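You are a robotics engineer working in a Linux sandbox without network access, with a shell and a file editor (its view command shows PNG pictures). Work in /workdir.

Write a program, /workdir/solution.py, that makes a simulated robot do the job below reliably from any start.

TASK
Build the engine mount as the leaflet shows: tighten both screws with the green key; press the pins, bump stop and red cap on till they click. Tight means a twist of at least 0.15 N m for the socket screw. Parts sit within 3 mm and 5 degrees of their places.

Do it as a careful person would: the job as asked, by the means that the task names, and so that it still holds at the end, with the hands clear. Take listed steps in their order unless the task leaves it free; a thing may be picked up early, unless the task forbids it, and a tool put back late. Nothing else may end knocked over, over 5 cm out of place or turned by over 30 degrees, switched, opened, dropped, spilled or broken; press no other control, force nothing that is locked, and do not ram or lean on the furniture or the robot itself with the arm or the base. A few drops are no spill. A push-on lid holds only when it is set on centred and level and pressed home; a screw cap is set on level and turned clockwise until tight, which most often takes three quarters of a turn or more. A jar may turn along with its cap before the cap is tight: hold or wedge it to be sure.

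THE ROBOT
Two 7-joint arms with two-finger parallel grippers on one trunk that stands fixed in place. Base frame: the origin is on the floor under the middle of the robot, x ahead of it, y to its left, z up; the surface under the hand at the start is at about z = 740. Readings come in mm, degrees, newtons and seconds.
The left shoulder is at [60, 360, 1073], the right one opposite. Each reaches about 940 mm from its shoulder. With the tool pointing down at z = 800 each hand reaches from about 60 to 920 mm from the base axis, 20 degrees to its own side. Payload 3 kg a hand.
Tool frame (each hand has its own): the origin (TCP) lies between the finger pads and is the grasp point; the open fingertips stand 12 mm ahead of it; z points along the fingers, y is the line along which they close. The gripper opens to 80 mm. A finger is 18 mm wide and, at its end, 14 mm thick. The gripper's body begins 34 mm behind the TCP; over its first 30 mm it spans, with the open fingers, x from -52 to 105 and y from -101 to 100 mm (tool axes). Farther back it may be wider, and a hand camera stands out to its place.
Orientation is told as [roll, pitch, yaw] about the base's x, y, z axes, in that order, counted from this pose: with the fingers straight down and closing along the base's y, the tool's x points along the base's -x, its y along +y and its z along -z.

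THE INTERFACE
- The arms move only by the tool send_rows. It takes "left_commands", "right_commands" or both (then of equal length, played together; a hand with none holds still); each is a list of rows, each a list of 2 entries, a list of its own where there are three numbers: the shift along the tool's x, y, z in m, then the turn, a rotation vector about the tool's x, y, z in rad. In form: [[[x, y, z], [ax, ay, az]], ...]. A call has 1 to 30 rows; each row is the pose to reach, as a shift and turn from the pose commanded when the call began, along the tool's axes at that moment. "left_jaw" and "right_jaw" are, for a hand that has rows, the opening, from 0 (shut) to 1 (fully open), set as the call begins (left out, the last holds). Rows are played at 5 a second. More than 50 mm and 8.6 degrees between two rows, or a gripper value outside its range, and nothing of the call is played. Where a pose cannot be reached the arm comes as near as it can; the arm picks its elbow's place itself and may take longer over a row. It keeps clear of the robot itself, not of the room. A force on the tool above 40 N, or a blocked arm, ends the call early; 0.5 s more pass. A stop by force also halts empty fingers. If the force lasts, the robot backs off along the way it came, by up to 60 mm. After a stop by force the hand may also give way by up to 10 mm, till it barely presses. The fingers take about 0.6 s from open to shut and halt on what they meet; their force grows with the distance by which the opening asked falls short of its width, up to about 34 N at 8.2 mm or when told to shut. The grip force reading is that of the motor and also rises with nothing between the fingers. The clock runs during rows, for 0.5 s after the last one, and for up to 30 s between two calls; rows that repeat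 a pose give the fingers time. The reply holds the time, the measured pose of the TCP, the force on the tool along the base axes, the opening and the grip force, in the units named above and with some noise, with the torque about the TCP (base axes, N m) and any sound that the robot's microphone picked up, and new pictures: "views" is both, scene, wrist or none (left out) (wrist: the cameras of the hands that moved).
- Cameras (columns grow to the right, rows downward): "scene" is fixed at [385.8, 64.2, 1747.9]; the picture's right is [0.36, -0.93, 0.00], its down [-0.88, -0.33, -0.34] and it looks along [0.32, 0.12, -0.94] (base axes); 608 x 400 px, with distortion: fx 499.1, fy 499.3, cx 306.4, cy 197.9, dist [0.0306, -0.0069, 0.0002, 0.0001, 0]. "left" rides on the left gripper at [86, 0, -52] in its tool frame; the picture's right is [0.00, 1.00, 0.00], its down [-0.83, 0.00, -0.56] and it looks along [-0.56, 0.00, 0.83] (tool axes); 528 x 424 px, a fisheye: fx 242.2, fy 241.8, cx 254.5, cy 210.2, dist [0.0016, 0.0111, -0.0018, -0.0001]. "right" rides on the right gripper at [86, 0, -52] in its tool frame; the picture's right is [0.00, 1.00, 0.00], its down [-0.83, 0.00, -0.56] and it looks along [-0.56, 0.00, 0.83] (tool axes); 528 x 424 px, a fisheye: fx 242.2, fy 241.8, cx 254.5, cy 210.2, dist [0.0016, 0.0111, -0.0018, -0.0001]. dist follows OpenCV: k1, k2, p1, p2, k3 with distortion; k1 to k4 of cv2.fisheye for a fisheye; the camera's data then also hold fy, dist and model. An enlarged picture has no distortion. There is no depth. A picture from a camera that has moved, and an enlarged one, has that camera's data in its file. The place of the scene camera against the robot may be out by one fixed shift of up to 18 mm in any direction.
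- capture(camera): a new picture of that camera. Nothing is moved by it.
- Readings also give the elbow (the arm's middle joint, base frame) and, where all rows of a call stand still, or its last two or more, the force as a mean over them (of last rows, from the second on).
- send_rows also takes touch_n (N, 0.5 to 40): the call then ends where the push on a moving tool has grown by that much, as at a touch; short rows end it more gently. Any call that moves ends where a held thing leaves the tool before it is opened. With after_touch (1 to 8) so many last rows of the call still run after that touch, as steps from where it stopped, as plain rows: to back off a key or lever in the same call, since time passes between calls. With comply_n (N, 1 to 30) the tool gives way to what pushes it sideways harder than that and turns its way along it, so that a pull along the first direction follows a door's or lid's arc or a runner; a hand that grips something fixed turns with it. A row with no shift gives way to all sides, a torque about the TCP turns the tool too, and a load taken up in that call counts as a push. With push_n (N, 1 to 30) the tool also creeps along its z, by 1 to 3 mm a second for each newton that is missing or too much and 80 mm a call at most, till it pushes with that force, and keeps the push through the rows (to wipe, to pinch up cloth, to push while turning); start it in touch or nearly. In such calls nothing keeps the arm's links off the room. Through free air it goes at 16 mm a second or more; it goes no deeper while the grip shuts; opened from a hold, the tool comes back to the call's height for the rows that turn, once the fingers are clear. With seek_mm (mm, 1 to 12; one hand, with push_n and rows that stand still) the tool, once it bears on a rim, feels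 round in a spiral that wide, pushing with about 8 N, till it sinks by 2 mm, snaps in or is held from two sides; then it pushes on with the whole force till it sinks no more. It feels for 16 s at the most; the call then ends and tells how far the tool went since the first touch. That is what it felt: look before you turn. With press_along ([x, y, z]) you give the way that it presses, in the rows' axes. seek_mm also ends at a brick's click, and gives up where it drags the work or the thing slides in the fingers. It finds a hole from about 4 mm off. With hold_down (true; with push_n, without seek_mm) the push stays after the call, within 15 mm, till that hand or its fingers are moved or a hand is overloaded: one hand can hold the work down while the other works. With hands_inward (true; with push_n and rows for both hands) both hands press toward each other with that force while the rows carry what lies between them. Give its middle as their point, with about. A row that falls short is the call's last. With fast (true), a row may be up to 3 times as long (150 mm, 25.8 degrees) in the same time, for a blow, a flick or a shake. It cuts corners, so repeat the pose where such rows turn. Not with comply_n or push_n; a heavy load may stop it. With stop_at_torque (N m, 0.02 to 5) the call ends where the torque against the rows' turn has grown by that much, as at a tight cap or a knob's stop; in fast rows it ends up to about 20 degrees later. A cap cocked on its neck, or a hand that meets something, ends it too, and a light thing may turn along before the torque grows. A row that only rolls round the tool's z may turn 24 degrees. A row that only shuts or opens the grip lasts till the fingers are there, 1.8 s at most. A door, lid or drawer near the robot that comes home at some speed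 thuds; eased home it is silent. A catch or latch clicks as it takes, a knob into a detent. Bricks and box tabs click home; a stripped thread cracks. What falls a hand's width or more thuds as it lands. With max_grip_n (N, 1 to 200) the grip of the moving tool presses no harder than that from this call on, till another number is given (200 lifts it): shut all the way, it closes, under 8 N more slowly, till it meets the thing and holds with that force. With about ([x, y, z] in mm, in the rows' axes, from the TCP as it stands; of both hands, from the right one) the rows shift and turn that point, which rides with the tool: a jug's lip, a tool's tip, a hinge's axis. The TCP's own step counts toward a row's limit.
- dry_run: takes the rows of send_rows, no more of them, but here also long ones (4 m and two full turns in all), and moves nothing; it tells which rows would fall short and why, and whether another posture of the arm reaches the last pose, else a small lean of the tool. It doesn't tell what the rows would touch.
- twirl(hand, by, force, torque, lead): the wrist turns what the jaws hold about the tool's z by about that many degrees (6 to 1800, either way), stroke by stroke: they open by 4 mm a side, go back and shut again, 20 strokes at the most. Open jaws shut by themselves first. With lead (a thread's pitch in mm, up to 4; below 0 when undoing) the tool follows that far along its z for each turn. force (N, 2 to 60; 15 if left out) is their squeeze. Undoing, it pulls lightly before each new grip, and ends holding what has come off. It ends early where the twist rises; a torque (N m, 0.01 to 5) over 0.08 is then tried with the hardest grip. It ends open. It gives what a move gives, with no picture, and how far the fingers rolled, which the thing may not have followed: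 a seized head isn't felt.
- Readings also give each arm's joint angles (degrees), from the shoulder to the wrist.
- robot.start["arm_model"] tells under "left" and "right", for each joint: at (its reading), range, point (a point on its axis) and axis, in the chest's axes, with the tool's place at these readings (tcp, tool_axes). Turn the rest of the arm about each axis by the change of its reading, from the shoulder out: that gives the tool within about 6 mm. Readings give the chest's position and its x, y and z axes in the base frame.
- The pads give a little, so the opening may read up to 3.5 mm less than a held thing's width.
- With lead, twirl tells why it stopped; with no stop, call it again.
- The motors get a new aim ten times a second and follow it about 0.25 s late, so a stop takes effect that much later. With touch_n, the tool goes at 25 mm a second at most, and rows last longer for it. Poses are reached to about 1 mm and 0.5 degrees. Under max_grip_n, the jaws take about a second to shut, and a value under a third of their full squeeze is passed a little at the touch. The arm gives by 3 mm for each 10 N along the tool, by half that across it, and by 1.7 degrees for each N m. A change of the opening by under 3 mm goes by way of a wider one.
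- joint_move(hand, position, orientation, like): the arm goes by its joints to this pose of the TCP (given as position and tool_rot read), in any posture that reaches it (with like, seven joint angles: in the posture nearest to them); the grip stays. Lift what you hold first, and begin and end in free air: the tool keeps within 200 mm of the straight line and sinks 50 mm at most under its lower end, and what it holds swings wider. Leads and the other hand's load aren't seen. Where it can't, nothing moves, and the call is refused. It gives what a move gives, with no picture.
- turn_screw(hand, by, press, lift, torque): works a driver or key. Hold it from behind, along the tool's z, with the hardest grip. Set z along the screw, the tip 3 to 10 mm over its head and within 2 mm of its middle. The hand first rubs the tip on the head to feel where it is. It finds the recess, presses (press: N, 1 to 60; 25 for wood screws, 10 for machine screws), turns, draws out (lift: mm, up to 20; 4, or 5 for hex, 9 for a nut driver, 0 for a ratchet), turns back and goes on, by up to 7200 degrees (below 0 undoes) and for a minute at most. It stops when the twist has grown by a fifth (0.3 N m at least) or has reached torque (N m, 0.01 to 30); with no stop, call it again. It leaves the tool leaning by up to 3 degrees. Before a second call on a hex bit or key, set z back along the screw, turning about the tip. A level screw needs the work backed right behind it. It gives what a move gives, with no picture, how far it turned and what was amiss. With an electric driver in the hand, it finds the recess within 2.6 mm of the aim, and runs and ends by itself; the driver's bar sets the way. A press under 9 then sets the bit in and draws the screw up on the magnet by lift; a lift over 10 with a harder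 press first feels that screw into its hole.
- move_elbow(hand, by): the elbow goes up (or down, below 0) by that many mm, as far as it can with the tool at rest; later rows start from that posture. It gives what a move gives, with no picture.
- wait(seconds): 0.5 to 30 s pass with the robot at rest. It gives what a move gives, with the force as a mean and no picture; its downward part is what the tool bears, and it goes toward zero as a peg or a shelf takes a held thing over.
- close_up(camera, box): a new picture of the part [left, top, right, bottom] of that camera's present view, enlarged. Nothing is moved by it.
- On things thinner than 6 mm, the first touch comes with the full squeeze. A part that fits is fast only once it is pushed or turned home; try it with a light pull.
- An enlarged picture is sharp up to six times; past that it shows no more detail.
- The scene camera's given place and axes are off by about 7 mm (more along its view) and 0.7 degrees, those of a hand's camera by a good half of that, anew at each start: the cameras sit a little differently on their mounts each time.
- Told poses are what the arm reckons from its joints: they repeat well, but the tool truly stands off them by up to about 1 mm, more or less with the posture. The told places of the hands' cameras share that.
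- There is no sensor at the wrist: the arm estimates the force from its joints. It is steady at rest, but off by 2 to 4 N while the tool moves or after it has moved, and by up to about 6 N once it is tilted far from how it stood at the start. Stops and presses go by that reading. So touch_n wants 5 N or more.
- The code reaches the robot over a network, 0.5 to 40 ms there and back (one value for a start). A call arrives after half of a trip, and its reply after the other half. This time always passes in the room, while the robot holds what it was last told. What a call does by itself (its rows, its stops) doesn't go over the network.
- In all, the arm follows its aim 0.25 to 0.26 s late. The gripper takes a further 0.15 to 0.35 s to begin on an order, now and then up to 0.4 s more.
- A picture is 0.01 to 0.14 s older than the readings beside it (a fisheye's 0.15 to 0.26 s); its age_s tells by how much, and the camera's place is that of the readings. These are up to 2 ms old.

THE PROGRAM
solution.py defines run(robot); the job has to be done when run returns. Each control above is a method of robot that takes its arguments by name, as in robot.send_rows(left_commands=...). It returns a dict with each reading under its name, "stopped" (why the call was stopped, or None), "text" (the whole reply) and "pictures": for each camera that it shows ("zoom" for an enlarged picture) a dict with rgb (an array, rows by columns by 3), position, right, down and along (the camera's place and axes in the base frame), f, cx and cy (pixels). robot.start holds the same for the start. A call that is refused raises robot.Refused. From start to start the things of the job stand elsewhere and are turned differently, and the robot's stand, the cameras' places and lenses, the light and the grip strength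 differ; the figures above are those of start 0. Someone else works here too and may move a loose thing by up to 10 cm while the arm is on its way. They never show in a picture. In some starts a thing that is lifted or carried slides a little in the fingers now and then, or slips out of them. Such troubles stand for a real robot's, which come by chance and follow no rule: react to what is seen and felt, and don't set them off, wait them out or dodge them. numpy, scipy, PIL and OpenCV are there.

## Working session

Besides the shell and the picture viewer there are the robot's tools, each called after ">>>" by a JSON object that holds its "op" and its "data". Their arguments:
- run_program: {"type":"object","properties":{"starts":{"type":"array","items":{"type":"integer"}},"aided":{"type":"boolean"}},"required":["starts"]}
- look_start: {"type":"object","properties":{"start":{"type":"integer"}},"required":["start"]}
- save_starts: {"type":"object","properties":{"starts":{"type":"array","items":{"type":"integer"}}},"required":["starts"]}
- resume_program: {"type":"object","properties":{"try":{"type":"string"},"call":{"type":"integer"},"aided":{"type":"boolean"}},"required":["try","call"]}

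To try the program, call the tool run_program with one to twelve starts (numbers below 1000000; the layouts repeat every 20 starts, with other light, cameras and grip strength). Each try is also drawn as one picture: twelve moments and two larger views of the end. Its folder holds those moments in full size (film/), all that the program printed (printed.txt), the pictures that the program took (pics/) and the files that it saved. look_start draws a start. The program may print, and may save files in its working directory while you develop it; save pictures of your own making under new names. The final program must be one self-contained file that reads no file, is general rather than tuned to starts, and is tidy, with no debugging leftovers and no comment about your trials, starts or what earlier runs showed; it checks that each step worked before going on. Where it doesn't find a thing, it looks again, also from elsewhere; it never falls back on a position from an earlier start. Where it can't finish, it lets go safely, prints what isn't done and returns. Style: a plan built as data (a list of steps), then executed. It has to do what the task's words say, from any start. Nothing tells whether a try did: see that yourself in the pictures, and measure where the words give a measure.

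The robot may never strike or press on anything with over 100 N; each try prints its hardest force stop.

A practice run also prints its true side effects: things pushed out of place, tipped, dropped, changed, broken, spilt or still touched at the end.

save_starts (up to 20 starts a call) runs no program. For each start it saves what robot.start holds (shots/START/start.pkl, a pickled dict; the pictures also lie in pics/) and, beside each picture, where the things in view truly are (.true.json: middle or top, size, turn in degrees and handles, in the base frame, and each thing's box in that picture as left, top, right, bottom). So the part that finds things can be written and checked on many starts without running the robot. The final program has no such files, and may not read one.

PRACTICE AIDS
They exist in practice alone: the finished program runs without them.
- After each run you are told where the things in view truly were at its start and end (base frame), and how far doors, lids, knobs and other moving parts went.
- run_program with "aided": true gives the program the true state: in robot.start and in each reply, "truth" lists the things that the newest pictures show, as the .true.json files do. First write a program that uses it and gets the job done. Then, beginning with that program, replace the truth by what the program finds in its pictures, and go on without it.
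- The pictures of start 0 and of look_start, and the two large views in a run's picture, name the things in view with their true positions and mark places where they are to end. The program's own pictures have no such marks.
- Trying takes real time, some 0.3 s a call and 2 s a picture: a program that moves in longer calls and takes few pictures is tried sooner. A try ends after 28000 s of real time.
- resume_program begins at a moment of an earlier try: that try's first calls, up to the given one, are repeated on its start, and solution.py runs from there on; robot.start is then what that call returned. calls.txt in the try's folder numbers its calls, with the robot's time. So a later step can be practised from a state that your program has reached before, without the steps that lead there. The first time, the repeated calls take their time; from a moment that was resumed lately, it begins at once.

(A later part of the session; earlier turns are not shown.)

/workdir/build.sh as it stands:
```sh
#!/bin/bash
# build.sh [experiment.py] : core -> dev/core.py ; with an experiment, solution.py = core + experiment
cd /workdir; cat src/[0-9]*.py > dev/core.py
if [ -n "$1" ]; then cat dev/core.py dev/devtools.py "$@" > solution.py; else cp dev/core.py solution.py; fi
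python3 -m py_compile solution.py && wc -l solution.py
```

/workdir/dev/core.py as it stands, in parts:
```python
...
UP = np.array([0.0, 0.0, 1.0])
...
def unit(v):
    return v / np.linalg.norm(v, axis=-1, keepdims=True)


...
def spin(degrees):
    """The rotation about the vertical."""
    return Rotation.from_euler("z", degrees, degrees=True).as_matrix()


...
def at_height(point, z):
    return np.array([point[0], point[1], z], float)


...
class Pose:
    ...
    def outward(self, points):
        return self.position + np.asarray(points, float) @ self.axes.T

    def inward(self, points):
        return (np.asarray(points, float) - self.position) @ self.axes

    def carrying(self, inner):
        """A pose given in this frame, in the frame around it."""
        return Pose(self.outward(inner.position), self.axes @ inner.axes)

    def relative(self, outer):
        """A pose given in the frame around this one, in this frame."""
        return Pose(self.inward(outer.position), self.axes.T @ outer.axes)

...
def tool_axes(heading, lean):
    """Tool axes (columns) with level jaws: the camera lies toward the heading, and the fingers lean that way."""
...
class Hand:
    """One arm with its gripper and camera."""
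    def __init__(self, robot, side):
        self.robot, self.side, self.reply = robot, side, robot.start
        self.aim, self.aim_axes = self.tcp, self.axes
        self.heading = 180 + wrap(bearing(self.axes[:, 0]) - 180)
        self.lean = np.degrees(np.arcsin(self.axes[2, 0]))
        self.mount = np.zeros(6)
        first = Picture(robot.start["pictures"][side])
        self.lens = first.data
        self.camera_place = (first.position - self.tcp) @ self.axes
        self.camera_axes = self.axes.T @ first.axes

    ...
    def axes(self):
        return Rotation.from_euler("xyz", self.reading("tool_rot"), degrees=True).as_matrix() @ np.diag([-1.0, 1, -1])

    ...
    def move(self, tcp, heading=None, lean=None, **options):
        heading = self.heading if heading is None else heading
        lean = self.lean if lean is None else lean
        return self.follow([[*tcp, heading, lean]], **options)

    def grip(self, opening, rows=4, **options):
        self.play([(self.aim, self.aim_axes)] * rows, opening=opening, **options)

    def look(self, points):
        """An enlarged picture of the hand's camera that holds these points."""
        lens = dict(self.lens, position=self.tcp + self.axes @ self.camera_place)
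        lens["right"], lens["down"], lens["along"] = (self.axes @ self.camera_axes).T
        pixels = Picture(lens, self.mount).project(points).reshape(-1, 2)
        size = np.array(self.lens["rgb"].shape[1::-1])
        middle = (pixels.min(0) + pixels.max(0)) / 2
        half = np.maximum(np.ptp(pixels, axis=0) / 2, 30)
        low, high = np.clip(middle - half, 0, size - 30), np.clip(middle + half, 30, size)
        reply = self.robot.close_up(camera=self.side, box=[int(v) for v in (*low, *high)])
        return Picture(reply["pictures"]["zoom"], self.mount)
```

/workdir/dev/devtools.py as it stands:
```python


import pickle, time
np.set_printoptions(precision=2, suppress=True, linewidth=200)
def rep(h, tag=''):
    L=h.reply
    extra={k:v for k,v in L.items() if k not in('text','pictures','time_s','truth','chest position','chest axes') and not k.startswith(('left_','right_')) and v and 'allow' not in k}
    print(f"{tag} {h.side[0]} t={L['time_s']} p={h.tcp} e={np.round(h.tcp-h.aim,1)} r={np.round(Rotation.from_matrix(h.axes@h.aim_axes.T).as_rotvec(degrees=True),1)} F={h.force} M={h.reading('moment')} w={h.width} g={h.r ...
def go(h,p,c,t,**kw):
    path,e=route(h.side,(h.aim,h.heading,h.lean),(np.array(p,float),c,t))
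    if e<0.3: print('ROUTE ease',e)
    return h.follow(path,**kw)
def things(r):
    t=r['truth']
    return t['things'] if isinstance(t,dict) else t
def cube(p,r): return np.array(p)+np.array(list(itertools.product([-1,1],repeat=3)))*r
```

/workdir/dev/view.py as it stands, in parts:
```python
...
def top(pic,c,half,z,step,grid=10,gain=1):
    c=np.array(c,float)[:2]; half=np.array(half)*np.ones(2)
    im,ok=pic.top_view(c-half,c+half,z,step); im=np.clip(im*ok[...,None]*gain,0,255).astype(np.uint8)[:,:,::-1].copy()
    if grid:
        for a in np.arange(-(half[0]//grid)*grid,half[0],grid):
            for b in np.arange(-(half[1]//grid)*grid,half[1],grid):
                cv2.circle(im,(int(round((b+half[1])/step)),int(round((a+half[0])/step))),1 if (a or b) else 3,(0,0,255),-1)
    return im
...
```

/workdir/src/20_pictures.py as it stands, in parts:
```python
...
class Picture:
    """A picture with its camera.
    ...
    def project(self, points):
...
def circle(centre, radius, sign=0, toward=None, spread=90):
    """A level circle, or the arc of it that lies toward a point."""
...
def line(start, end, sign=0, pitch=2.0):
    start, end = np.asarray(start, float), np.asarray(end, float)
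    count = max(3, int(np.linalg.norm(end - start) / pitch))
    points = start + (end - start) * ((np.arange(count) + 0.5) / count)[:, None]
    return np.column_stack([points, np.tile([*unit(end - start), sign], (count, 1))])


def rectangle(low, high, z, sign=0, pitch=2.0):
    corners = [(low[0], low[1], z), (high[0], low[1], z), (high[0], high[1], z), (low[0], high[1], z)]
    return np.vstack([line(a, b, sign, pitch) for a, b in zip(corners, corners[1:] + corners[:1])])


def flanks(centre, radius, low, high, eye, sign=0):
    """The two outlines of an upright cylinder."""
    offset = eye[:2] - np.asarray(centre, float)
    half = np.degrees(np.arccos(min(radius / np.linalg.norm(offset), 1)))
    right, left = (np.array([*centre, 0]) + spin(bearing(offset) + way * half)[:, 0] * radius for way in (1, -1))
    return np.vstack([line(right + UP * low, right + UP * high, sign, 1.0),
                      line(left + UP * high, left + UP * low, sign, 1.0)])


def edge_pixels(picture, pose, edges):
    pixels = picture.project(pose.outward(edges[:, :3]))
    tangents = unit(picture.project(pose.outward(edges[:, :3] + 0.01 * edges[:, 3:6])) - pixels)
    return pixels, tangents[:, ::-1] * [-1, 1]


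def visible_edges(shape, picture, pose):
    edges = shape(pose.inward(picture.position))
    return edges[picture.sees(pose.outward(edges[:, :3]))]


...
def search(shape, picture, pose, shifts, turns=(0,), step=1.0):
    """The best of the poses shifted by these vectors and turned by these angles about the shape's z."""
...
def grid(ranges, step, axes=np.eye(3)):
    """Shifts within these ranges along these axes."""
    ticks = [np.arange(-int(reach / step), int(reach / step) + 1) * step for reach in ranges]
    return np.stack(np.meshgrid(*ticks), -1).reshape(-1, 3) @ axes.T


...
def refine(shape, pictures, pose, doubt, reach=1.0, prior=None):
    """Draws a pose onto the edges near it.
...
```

View /workdir/tmp/a.png

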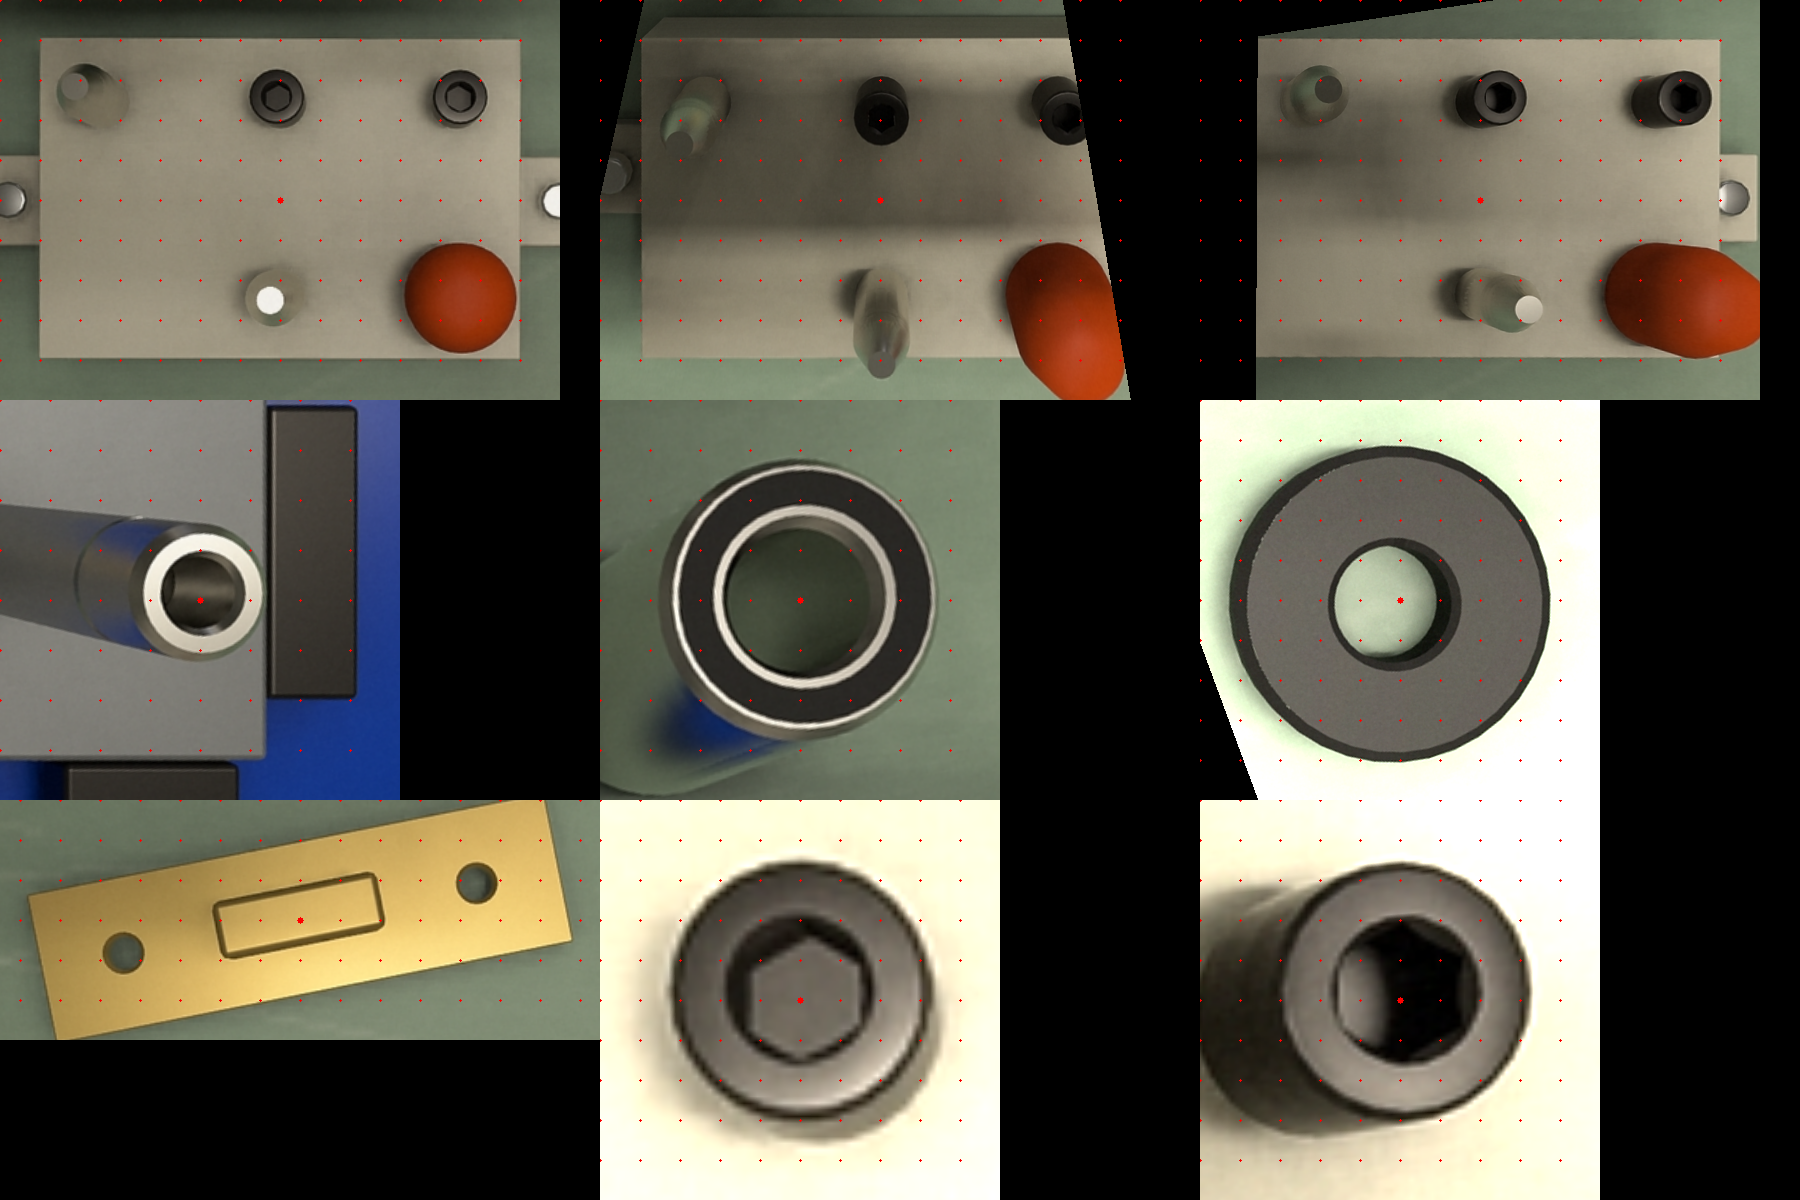

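```bash
cd /workdir
python3 - <<'E'
s=open('/workdir/src/20_pictures.py').read()
a=s.index('def flanks('); b=s.index('def edge_pixels(')
s=s[:a]+'''def outline(profile, eye, sign=0, pitch=1.0):
    """The silhouette of a convex turned body, given by the (radius, height) corners of its profile."""
    angle = np.linspace(0, 2 * np.pi, 72, endpoint=False)
    points = np.vstack([np.column_stack([r * np.cos(angle), r * np.sin(angle), 0 * angle + z]) for r, z in profile])
    toward = unit(eye - points.mean(0))
    right = unit(np.cross(UP, toward) + [1e-6, 0, 0])
    flat = (points - eye) @ np.column_stack([right, np.cross(toward, right)]) / ((eye - points) @ toward)[:, None]
    hull = points[cv2.convexHull(flat.astype(np.float32), returnPoints=False).ravel()]
    hull = np.vstack([hull, hull[:1]])
    steps = np.diff(hull, axis=0)
    run = np.concatenate([[0], np.cumsum(np.linalg.norm(steps - np.outer(steps @ toward, toward), axis=1))])
    ticks = np.arange(pitch / 2, run[-1], pitch)
    return np.column_stack([*(np.interp(ticks, run, column) for column in hull.T),
                            unit(steps[np.searchsorted(run, ticks) - 1]), 0 * ticks + sign])


def behind_cylinder(edges, eye, radius, low, high, centre=(0, 0)):
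    """Which edge points an upright cylinder hides."""
    shares = np.linspace(0.003, 0.45, 60)[:, None, None]
    on_the_way = edges[:, :3] + (eye - edges[:, :3]) * shares
    inside = np.linalg.norm(on_the_way[..., :2] - centre, axis=-1) < radius
    return (inside & (on_the_way[..., 2] > low) & (on_the_way[..., 2] < high)).any(0)


'''+s[b:]
open('/workdir/src/20_pictures.py','w').write(s)
E
cat > src/30_shapes.py <<'E'


# ---------------------------------------------------------------- what the things look like
# Each thing has its origin in the middle of the face that it rests on; x runs across a long thing, y along it.

POSTS = np.array([[0, 45, 0], [0, -45, 0]], float)
BOLTS = np.array([[x, y, 13.3] for x in (-43, 43) for y in (-106, 106)], float)
DECK = 13.0
PIN_HOLES = np.array([[-53, 48, DECK], [-53, -48, DECK]], float)
STOP_HOLE = np.array([-53, 16, DECK], float)
STUD = np.array([-53, -18, DECK], float)
KEY_LENGTH = 87.0


def bolt_shape(eye):
    return circle((0, 0, 0), 2.2, 1)


def fixture_shape(eye):
    return np.vstack([circle(bolt, 2.2, 1) for bolt in BOLTS])


def post_shape(eye):
    """The top of a post."""
    return np.vstack([circle((0, 0, 0), 6.0), circle((0, 0, 0), 4.25)])


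def ring_shape(eye):
    return np.vstack([outline([(19, 0), (20, 1), (20, 9), (19, 10)], eye, 1), circle((0, 0, 10), 8.3)])


def bush_shape(eye):
    rim = outline([(13.1, 0), (14, 0.9), (14, 31.1), (13.1, 32)], eye, pitch=1.5)
    return np.vstack([circle((0, 0, 32), 12.7, 1), circle((0, 0, 32), 9.2, -1), rim[rim[:, 2] < 30]])


def arm_shape(eye):
    deck = [line((-71, -60, DECK), (-22, -60, DECK)), line((-22, 60, DECK), (-71, 60, DECK)),
            line((-71, 60, DECK), (-71, -60, DECK))]
    deck = np.vstack(deck + [circle(hole, 5.1) for hole in (*PIN_HOLES, STOP_HOLE)])
    for post in POSTS:
        deck = deck[~behind_cylinder(deck, eye, 22.5, 0, 32, post[:2])]
    return np.vstack([deck] + [circle(post + 32 * UP, radius) for post in POSTS for radius in (16, 21)])


def plate_shape(eye):
    return np.vstack([rectangle((-19, -66), (19, 66), 5)] + [circle(post + 5 * UP, 5.0) for post in POSTS])


def stem(eye, radius, length, body_radius, sign=0):
    """The shank under a head, as far as the head lets it be seen."""
    edges = outline([(radius - 0.8, -length), (radius, 0.8 - length), (radius, 0)], eye, sign, 0.5)
    return edges[(edges[:, 2] < -0.5) & ~behind_cylinder(edges, eye, body_radius + 0.4, -0.3, 8)]


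def screw_shape(eye):
    return np.vstack([outline([(6.5, 0), (6.5, 7.5), (6, 8)], eye, 1, 0.5), circle((0, 0, 8), 3.7, 1)])


def pin_shape(eye):
    return np.vstack([outline([(6.5, 0), (6.5, 12), (3, 19)], eye, 0, 0.7), circle((0, 0, 19), 3.0)])


def stop_shape(eye):
    return outline([(13, 0), (13, 10), (11, 15), (8, 19), (4, 21)], eye)


def cap_shape(eye):
    return outline([(7.5, 0), (7.5, 19), (5.5, 21)], eye, 0, 0.7)
E
python3 - <<'E'
s=open('/workdir/src/40_hand.py').read()
s=s.replace('''        return Picture(reply["pictures"]["zoom"], self.mount)
''','''        return Picture(reply["pictures"]["zoom"], self.mount, self.blocks())

    def blocks(self):
        """The fingers and the palm as boxes, a little enlarged."""
        tool, half = Pose(self.tcp + self.axes @ self.finger_offset, self.axes), self.width / 2
        boxes = [((-10, half - 1.2, -7), (10, half + 15, 12.5)), ((-11.5, half + 7, -34), (11.5, half + 26, -5)),
                 ((-20, 0, -100), (20, 103, -32))]
        return [(tool, *np.sort(np.array(box) * [1, way, 1], axis=0)) for box in boxes for way in (1, -1)]
''').replace("        self.mount = np.zeros(6)\n","        self.mount, self.finger_offset = np.zeros(6), np.zeros(3)\n")
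open('/workdir/src/40_hand.py','w').write(s)
E
cat >> dev/devtools.py <<'E'
def snap(pic,name,shape=None,pose=None,gain=1.3):
    im=np.clip(pic.rgb[:,:,::-1]*gain,0,255).astype(np.uint8).copy()
    if shape is not None:
        e=visible_edges(shape,pic,pose)
        for u,v in pic.project(pose.outward(e[:,:3])): cv2.circle(im,(int(u*16),int(v*16)),12,(0,0,255),-1,cv2.LINE_AA,4)
    cv2.imwrite(name+'.png',im)
def settle(h,p):
    for i in range(3):
        if np.linalg.norm(h.tcp-p)<0.25: break
        h.aim=h.tcp; h.move(p); print('   settle',h.tcp-p)
def low(t): return 8.8*abs(np.sin(np.radians(t)))+12*np.cos(np.radians(t))
E
cat > dev/e2.py <<'E'
def run(robot):
    h=Hand(robot,'right'); o=Hand(robot,'left'); h.mount=np.array([-5.75,0.14,-3.53,-0.11,-0.22,0.08]); h.finger_offset=np.array([0,.9,0])
    go(o,[450,420,1050],180,0)
    # table touch
    for t in (0,30):
        go(h,[640,-480,800],270,t,opening=30); h.move([640,-480,762]); rep(h,'pre')
        h.move([640,-480,745],step=1,touch_n=6); rep(h,f'touch{t}')
        h.grip(30,3); rep(h,'hold')
        h.move([640,-480,762]); rep(h,'up')
    h.move([640,-480,860])
    def pick(name,shape,p,c,t,w,gap,zh):
        p=np.array(p,float)
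        go(h,at_height(p,860),c,t,opening=w+14); h.move(at_height(p,800),rest=2)
        pic=h.look(cube(p+[0,0,zh],w/2+8)); q=search(shape,pic,Pose(p,spin(c)),grid([4,4,0],.7),step=1)
        q,ok=refine(shape,[pic],q,[2,2,2,0,0,0]); print(name,'at',q.position,ok); snap(pic,name+'_a',shape,q)
        g=q.position+[0,0,gap+low(t)]-tool_axes(c,t)@h.finger_offset-spin(c)[:,0]*2*np.sin(np.radians(t))
        h.move(g+[0,0,5]); h.move(g,step=3); rep(h,'down'); settle(h,g)
        h.grip(0,6); rep(h,'shut'); held=Pose(h.tcp,h.axes).relative(q)
        h.move(at_height(g,860),rest=2); rep(h,'lift')
        return inhand(name,shape,held,w,zh)
    def inhand(name,shape,held,w,zh):
        tool=Pose(h.tcp,h.axes); q0=tool.carrying(held)
        pic=h.look(cube(q0.outward([0,0,zh]),w/2+6)); q=search(shape,pic,q0,grid([3,1.5,3],.7,q0.axes),step=1)
        q,ok=refine(shape,[pic],q,[2,2,2,2,5,0],prior=q0); snap(pic,name+'_b',shape,q)
        print(name,'in hand moved',q0.inward(q.position),Rotation.from_matrix(q0.axes.T@q.axes).as_rotvec(degrees=True),ok)
        return tool.relative(q)
    def place(name,held,top,seat,c,t,w):
        go(h,[top[0],top[1],880],c,t)
        def tcp_for(p): return np.array(p)-h.axes@held.position
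        h.move(tcp_for(top+[0,0,4])); settle(h,tcp_for(top+[0,0,4]))
        h.move(tcp_for(at_height(top,seat)),step=3,touch_n=7); rep(h,name+' placed')
        print('  part at',Pose(h.tcp,h.axes).outward(held.position))
        h.grip(w+8); h.move(at_height(h.aim,880))
    posts=[]
    for y in (45,-45):
        p=np.array([818,-160+y,812.]); go(h,p+[-10,0,40],310,25,rest=2,opening=60)
        pic=h.look(cube(p,12)); q=search(post_shape,pic,Pose(p),grid([3,3,2],.5),step=.7); q,ok=refine(post_shape,[pic],q,[2,2,1,0,0,0],.6)
        print('post',q.position,ok); snap(pic,f'post{y}',post_shape,q); posts.append(q.position); h.move(at_height(h.aim,880))
    place('ring',pick('ring',ring_shape,[658,0,740],290,25,40,2,5),posts[0],765,310,25,40)
    place('ring2',pick('ring2',ring_shape,[587,9,740],250,25,40,2,5),posts[1],765,310,25,40)
    place('bush',pick('bush',bush_shape,[746,-99,740],360,15,28,14,16),posts[0],769,360,15,28)
E
./build.sh dev/e2.py
```

```text
580 solution.py
```

>>> {"op": "run_program", "data": {"starts": [1]}}

```text
start 1: the program ran to its end; ended at 96 s after 72 calls; force stops 0; side effects: none; picture: runs/008_start1/film.png
truly, at the start (base frame, mm): rubber ring middle [762.0, 39.0, 745.0], turned 105.0 degrees; rubber ring middle [743.0, 121.0, 745.0], turned 176.0 degrees; rubber ring middle [658.0, 0.0, 745.0], turned -46.0 degrees; rubber ring middle [587.0, 9.0, 745.0], turned -18.0 degrees; mount bush middle [746.0, -99.0, 756.0], turned 143.0 degrees; mount bush middle [906.0, -114.0, 756.0], turned -81.0 degrees; cast mount arm middle [659.0, -130.0, 756.0], turned -90.0 degrees; ribbed top plate middle [615.0, -341.0, 748.0], turned -79.0 degrees; socket screw middle [714.0, -341.0, 754.0], turned -90.0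 degrees; socket screw middle [714.0, -385.0, 754.0], turned -90.0 degrees; locating pin middle [714.0, -429.0, 761.0], turned -90.0 degrees; locating pin middle [762.0, -385.0, 761.0], turned -90.0 degrees; orange bump stop middle [762.0, -341.0, 761.0], turned -90.0 degrees; red thread cap middle [751.0, -480.0, 750.0], turned -52.0 degrees; green plug middle [770.0, 283.0, 763.0], turned 90.0 degrees; green t-handle key middle [858.0, -380.0, 792.0], turned -90.0 degrees
truly, at the end (base frame, mm): rubber ring middle [762.0, 39.0, 745.0], turned 105.0 degrees; rubber ring middle [743.0, 121.0, 745.0], turned 176.0 degrees; rubber ring middle [708.0, -24.0, 745.0], turned -47.0 degrees; rubber ring middle [818.0, -205.0, 765.0], turned 42.0 degrees; mount bush middle [818.0, -115.0, 776.0], turned 142.0 degrees; mount bush middle [906.0, -114.0, 756.0], turned -81.0 degrees; cast mount arm middle [659.0, -130.0, 756.0], turned -90.0 degrees; ribbed top plate middle [615.0, -341.0, 748.0], turned -79.0 degrees; socket screw middle [714.0, -341.0, 754.0], turned -90.0 degrees; socket screw middle [714.0, -385.0, 754.0], turned -90.0 degrees; locating pin middle [714.0, -429.0, 761.0], turned -90.0 degrees; locating pin middle [762.0, -385.0, 761.0], turned -90.0 degrees; orange bump stop middle [762.0, -341.0, 761.0], turned -90.0 degrees; red thread cap middle [751.0, -480.0, 750.0], turned -52.0 degrees; mount foot middle [818.0, -160.0, 782.0], turned -90.0 degrees; green t-handle key middle [858.0, -380.0, 792.0], turned -90.0 degrees
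tool changed by as much as was asked; the commanded pose now lies on the row's line, as far along as the tool got"}
  part at [ 818.88 -115.25  809.77]
ring2 at [587.27   9.12 738.09] 0.8381122192511842
down r t=54.3 p=[588.    9.5 754.2] e=[-0.4 -0.1 -0.5] r=[ 0.  -0.3  0.3] F=[1.9 0.5 1.3] M=[-0.08  0.28  0.  ] w=53.6 g=0.0 q=[ 43  55  -6  80  -8  66 -27] 
   settle [-0.4  -0.11 -0.38]
   settle [ 0.6  -0.11 -0.48]
   settle [-0.5  -0.21  0.82]
shut r t=59.1 p=[588.4   9.7 755.1] e=[-0.   0.1  0.4] r=[-0.  -0.4 -0. ] F=[ 1.7  1.  -1.2] M=[-0.17  0.31 -0.09] w=38.8 g=36.0 q=[ 43  55  -6  80  -8  67 -26] 
lift r t=60.7 p=[588.    9.7 860.5] e=[-0.4  0.1  0.5] r=[ 0.1 -0.1  0. ] F=[ 0.3  0.8 -1.4] M=[-0.19  0.12  0.13] w=38.8 g=35.7 q=[ 43  44  -6  83  -9  75 -28] 
ring2 in hand moved [0.25 0.61 0.76] [ 0.31 -2.33  0.  ] 0.8273145331369851
   settle [ 0.03 -0.59 -0.49]
   settle [0.23 0.51 0.61]
   settle [ 0.23 -0.59 -0.79]
ring2 placed r t=68.8 p=[ 817.  -204.2  824.8] e=[ 0.1  0.  -0.7] r=[0. 0. 0.] F=[ 0.3  1.  -2.6] M=[-0.3   0.03 -0.07] w=38.8 g=36.0 q=[ 19  54  -6  76 -27  43 -95] {'stopped': "stopped in row 5 (right hand): the force on the tool changed by as much as was asked; the commanded pose now lies on the row's line, as far along as the tool got", 'stopped in row 5 (right hand)': "the force on the tool changed by as much as was asked; the commanded pose now lies on the row's line, as far along as the tool got"}
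  part at [ 817.5  -205.32  808.55]
bush at [746.44 -98.3  739.17] 0.7485341615513614
down r t=77.4 p=[746.6 -97.5 766.4] e=[ 0.7 -0.1 -0.6] r=[-0.1 -0.2 -0. ] F=[ 1.2 -1.1 -2.4] M=[0.08 0.13 0.02] w=41.8 g=0.1 q=[  11   54   11   89  -31   27 -137] 
   settle [-0.22 -0.2   0.36]
   settle [0.78 0.5  0.16]
   settle [-0.32  0.3   0.06]
shut r t=82.3 p=[745.6 -97.3 766.3] e=[-0.3  0.1 -0.7] r=[-0.  -0.2  0. ] F=[ 2.  -0.7 -1.5] M=[0.06 0.16 0.03] w=27.7 g=36.1 q=[  11   53   11   89  -31   27 -137] 
lift r t=83.8 p=[745.3 -97.1 859.4] e=[-0.6  0.3 -0.6] r=[-0.1 -0.1 -0. ] F=[ 0.6 -0.8 -2.3] M=[0.07 0.09 0.05] w=27.7 g=36.1 q=[   9   43   14   93  -27   33 -141] 
bush in hand moved [-0.28  2.13 -0.26] [-0.32  0.01  0.  ] 0.747300095889581
   settle [ 0.35 -0.04  0.62]
   settle [ 0.35 -0.04  0.52]
   settle [-0.45 -0.04 -0.88]
bush placed r t=92.7 p=[ 817.7 -116.3  795.6] e=[-0.2  0.5 -0.8] r=[-0.1 -0.2 -0. ] F=[ 0.7  1.  -2.4] M=[-0.06  0.18 -0.12] w=27.7 g=36.0 q=[   9   61   14   70  -26   38 -147] 
  part at [ 818.26 -115.22  768.21]
```

```bash
cd /workdir && cat build.sh && wc -l src/* dev/* && cat runs/008_start1/printed.txt
```

```text
#!/bin/bash
# build.sh [experiment.py] : core -> dev/core.py ; with an experiment, solution.py = core + experiment
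cd /workdir; cat src/[0-9]*.py > dev/core.py
if [ -n "$1" ]; then cat dev/core.py dev/devtools.py "$@" > solution.py; else cp dev/core.py solution.py; fi
python3 -m py_compile solution.py && wc -l solution.py
    144 src/10_geometry.py
    203 src/20_pictures.py
     69 src/30_shapes.py
     96 src/40_hand.py
      0 dev/__pycache__
     27 dev/ba.py
    512 dev/core.py
     27 dev/devtools.py
     25 dev/e1.py
     41 dev/e2.py
     40 dev/kin.py
     56 dev/lib.py
     12 dev/meas.py
     45 dev/view.py
   1297 totalwc: dev/__pycache__: Is a directory
```

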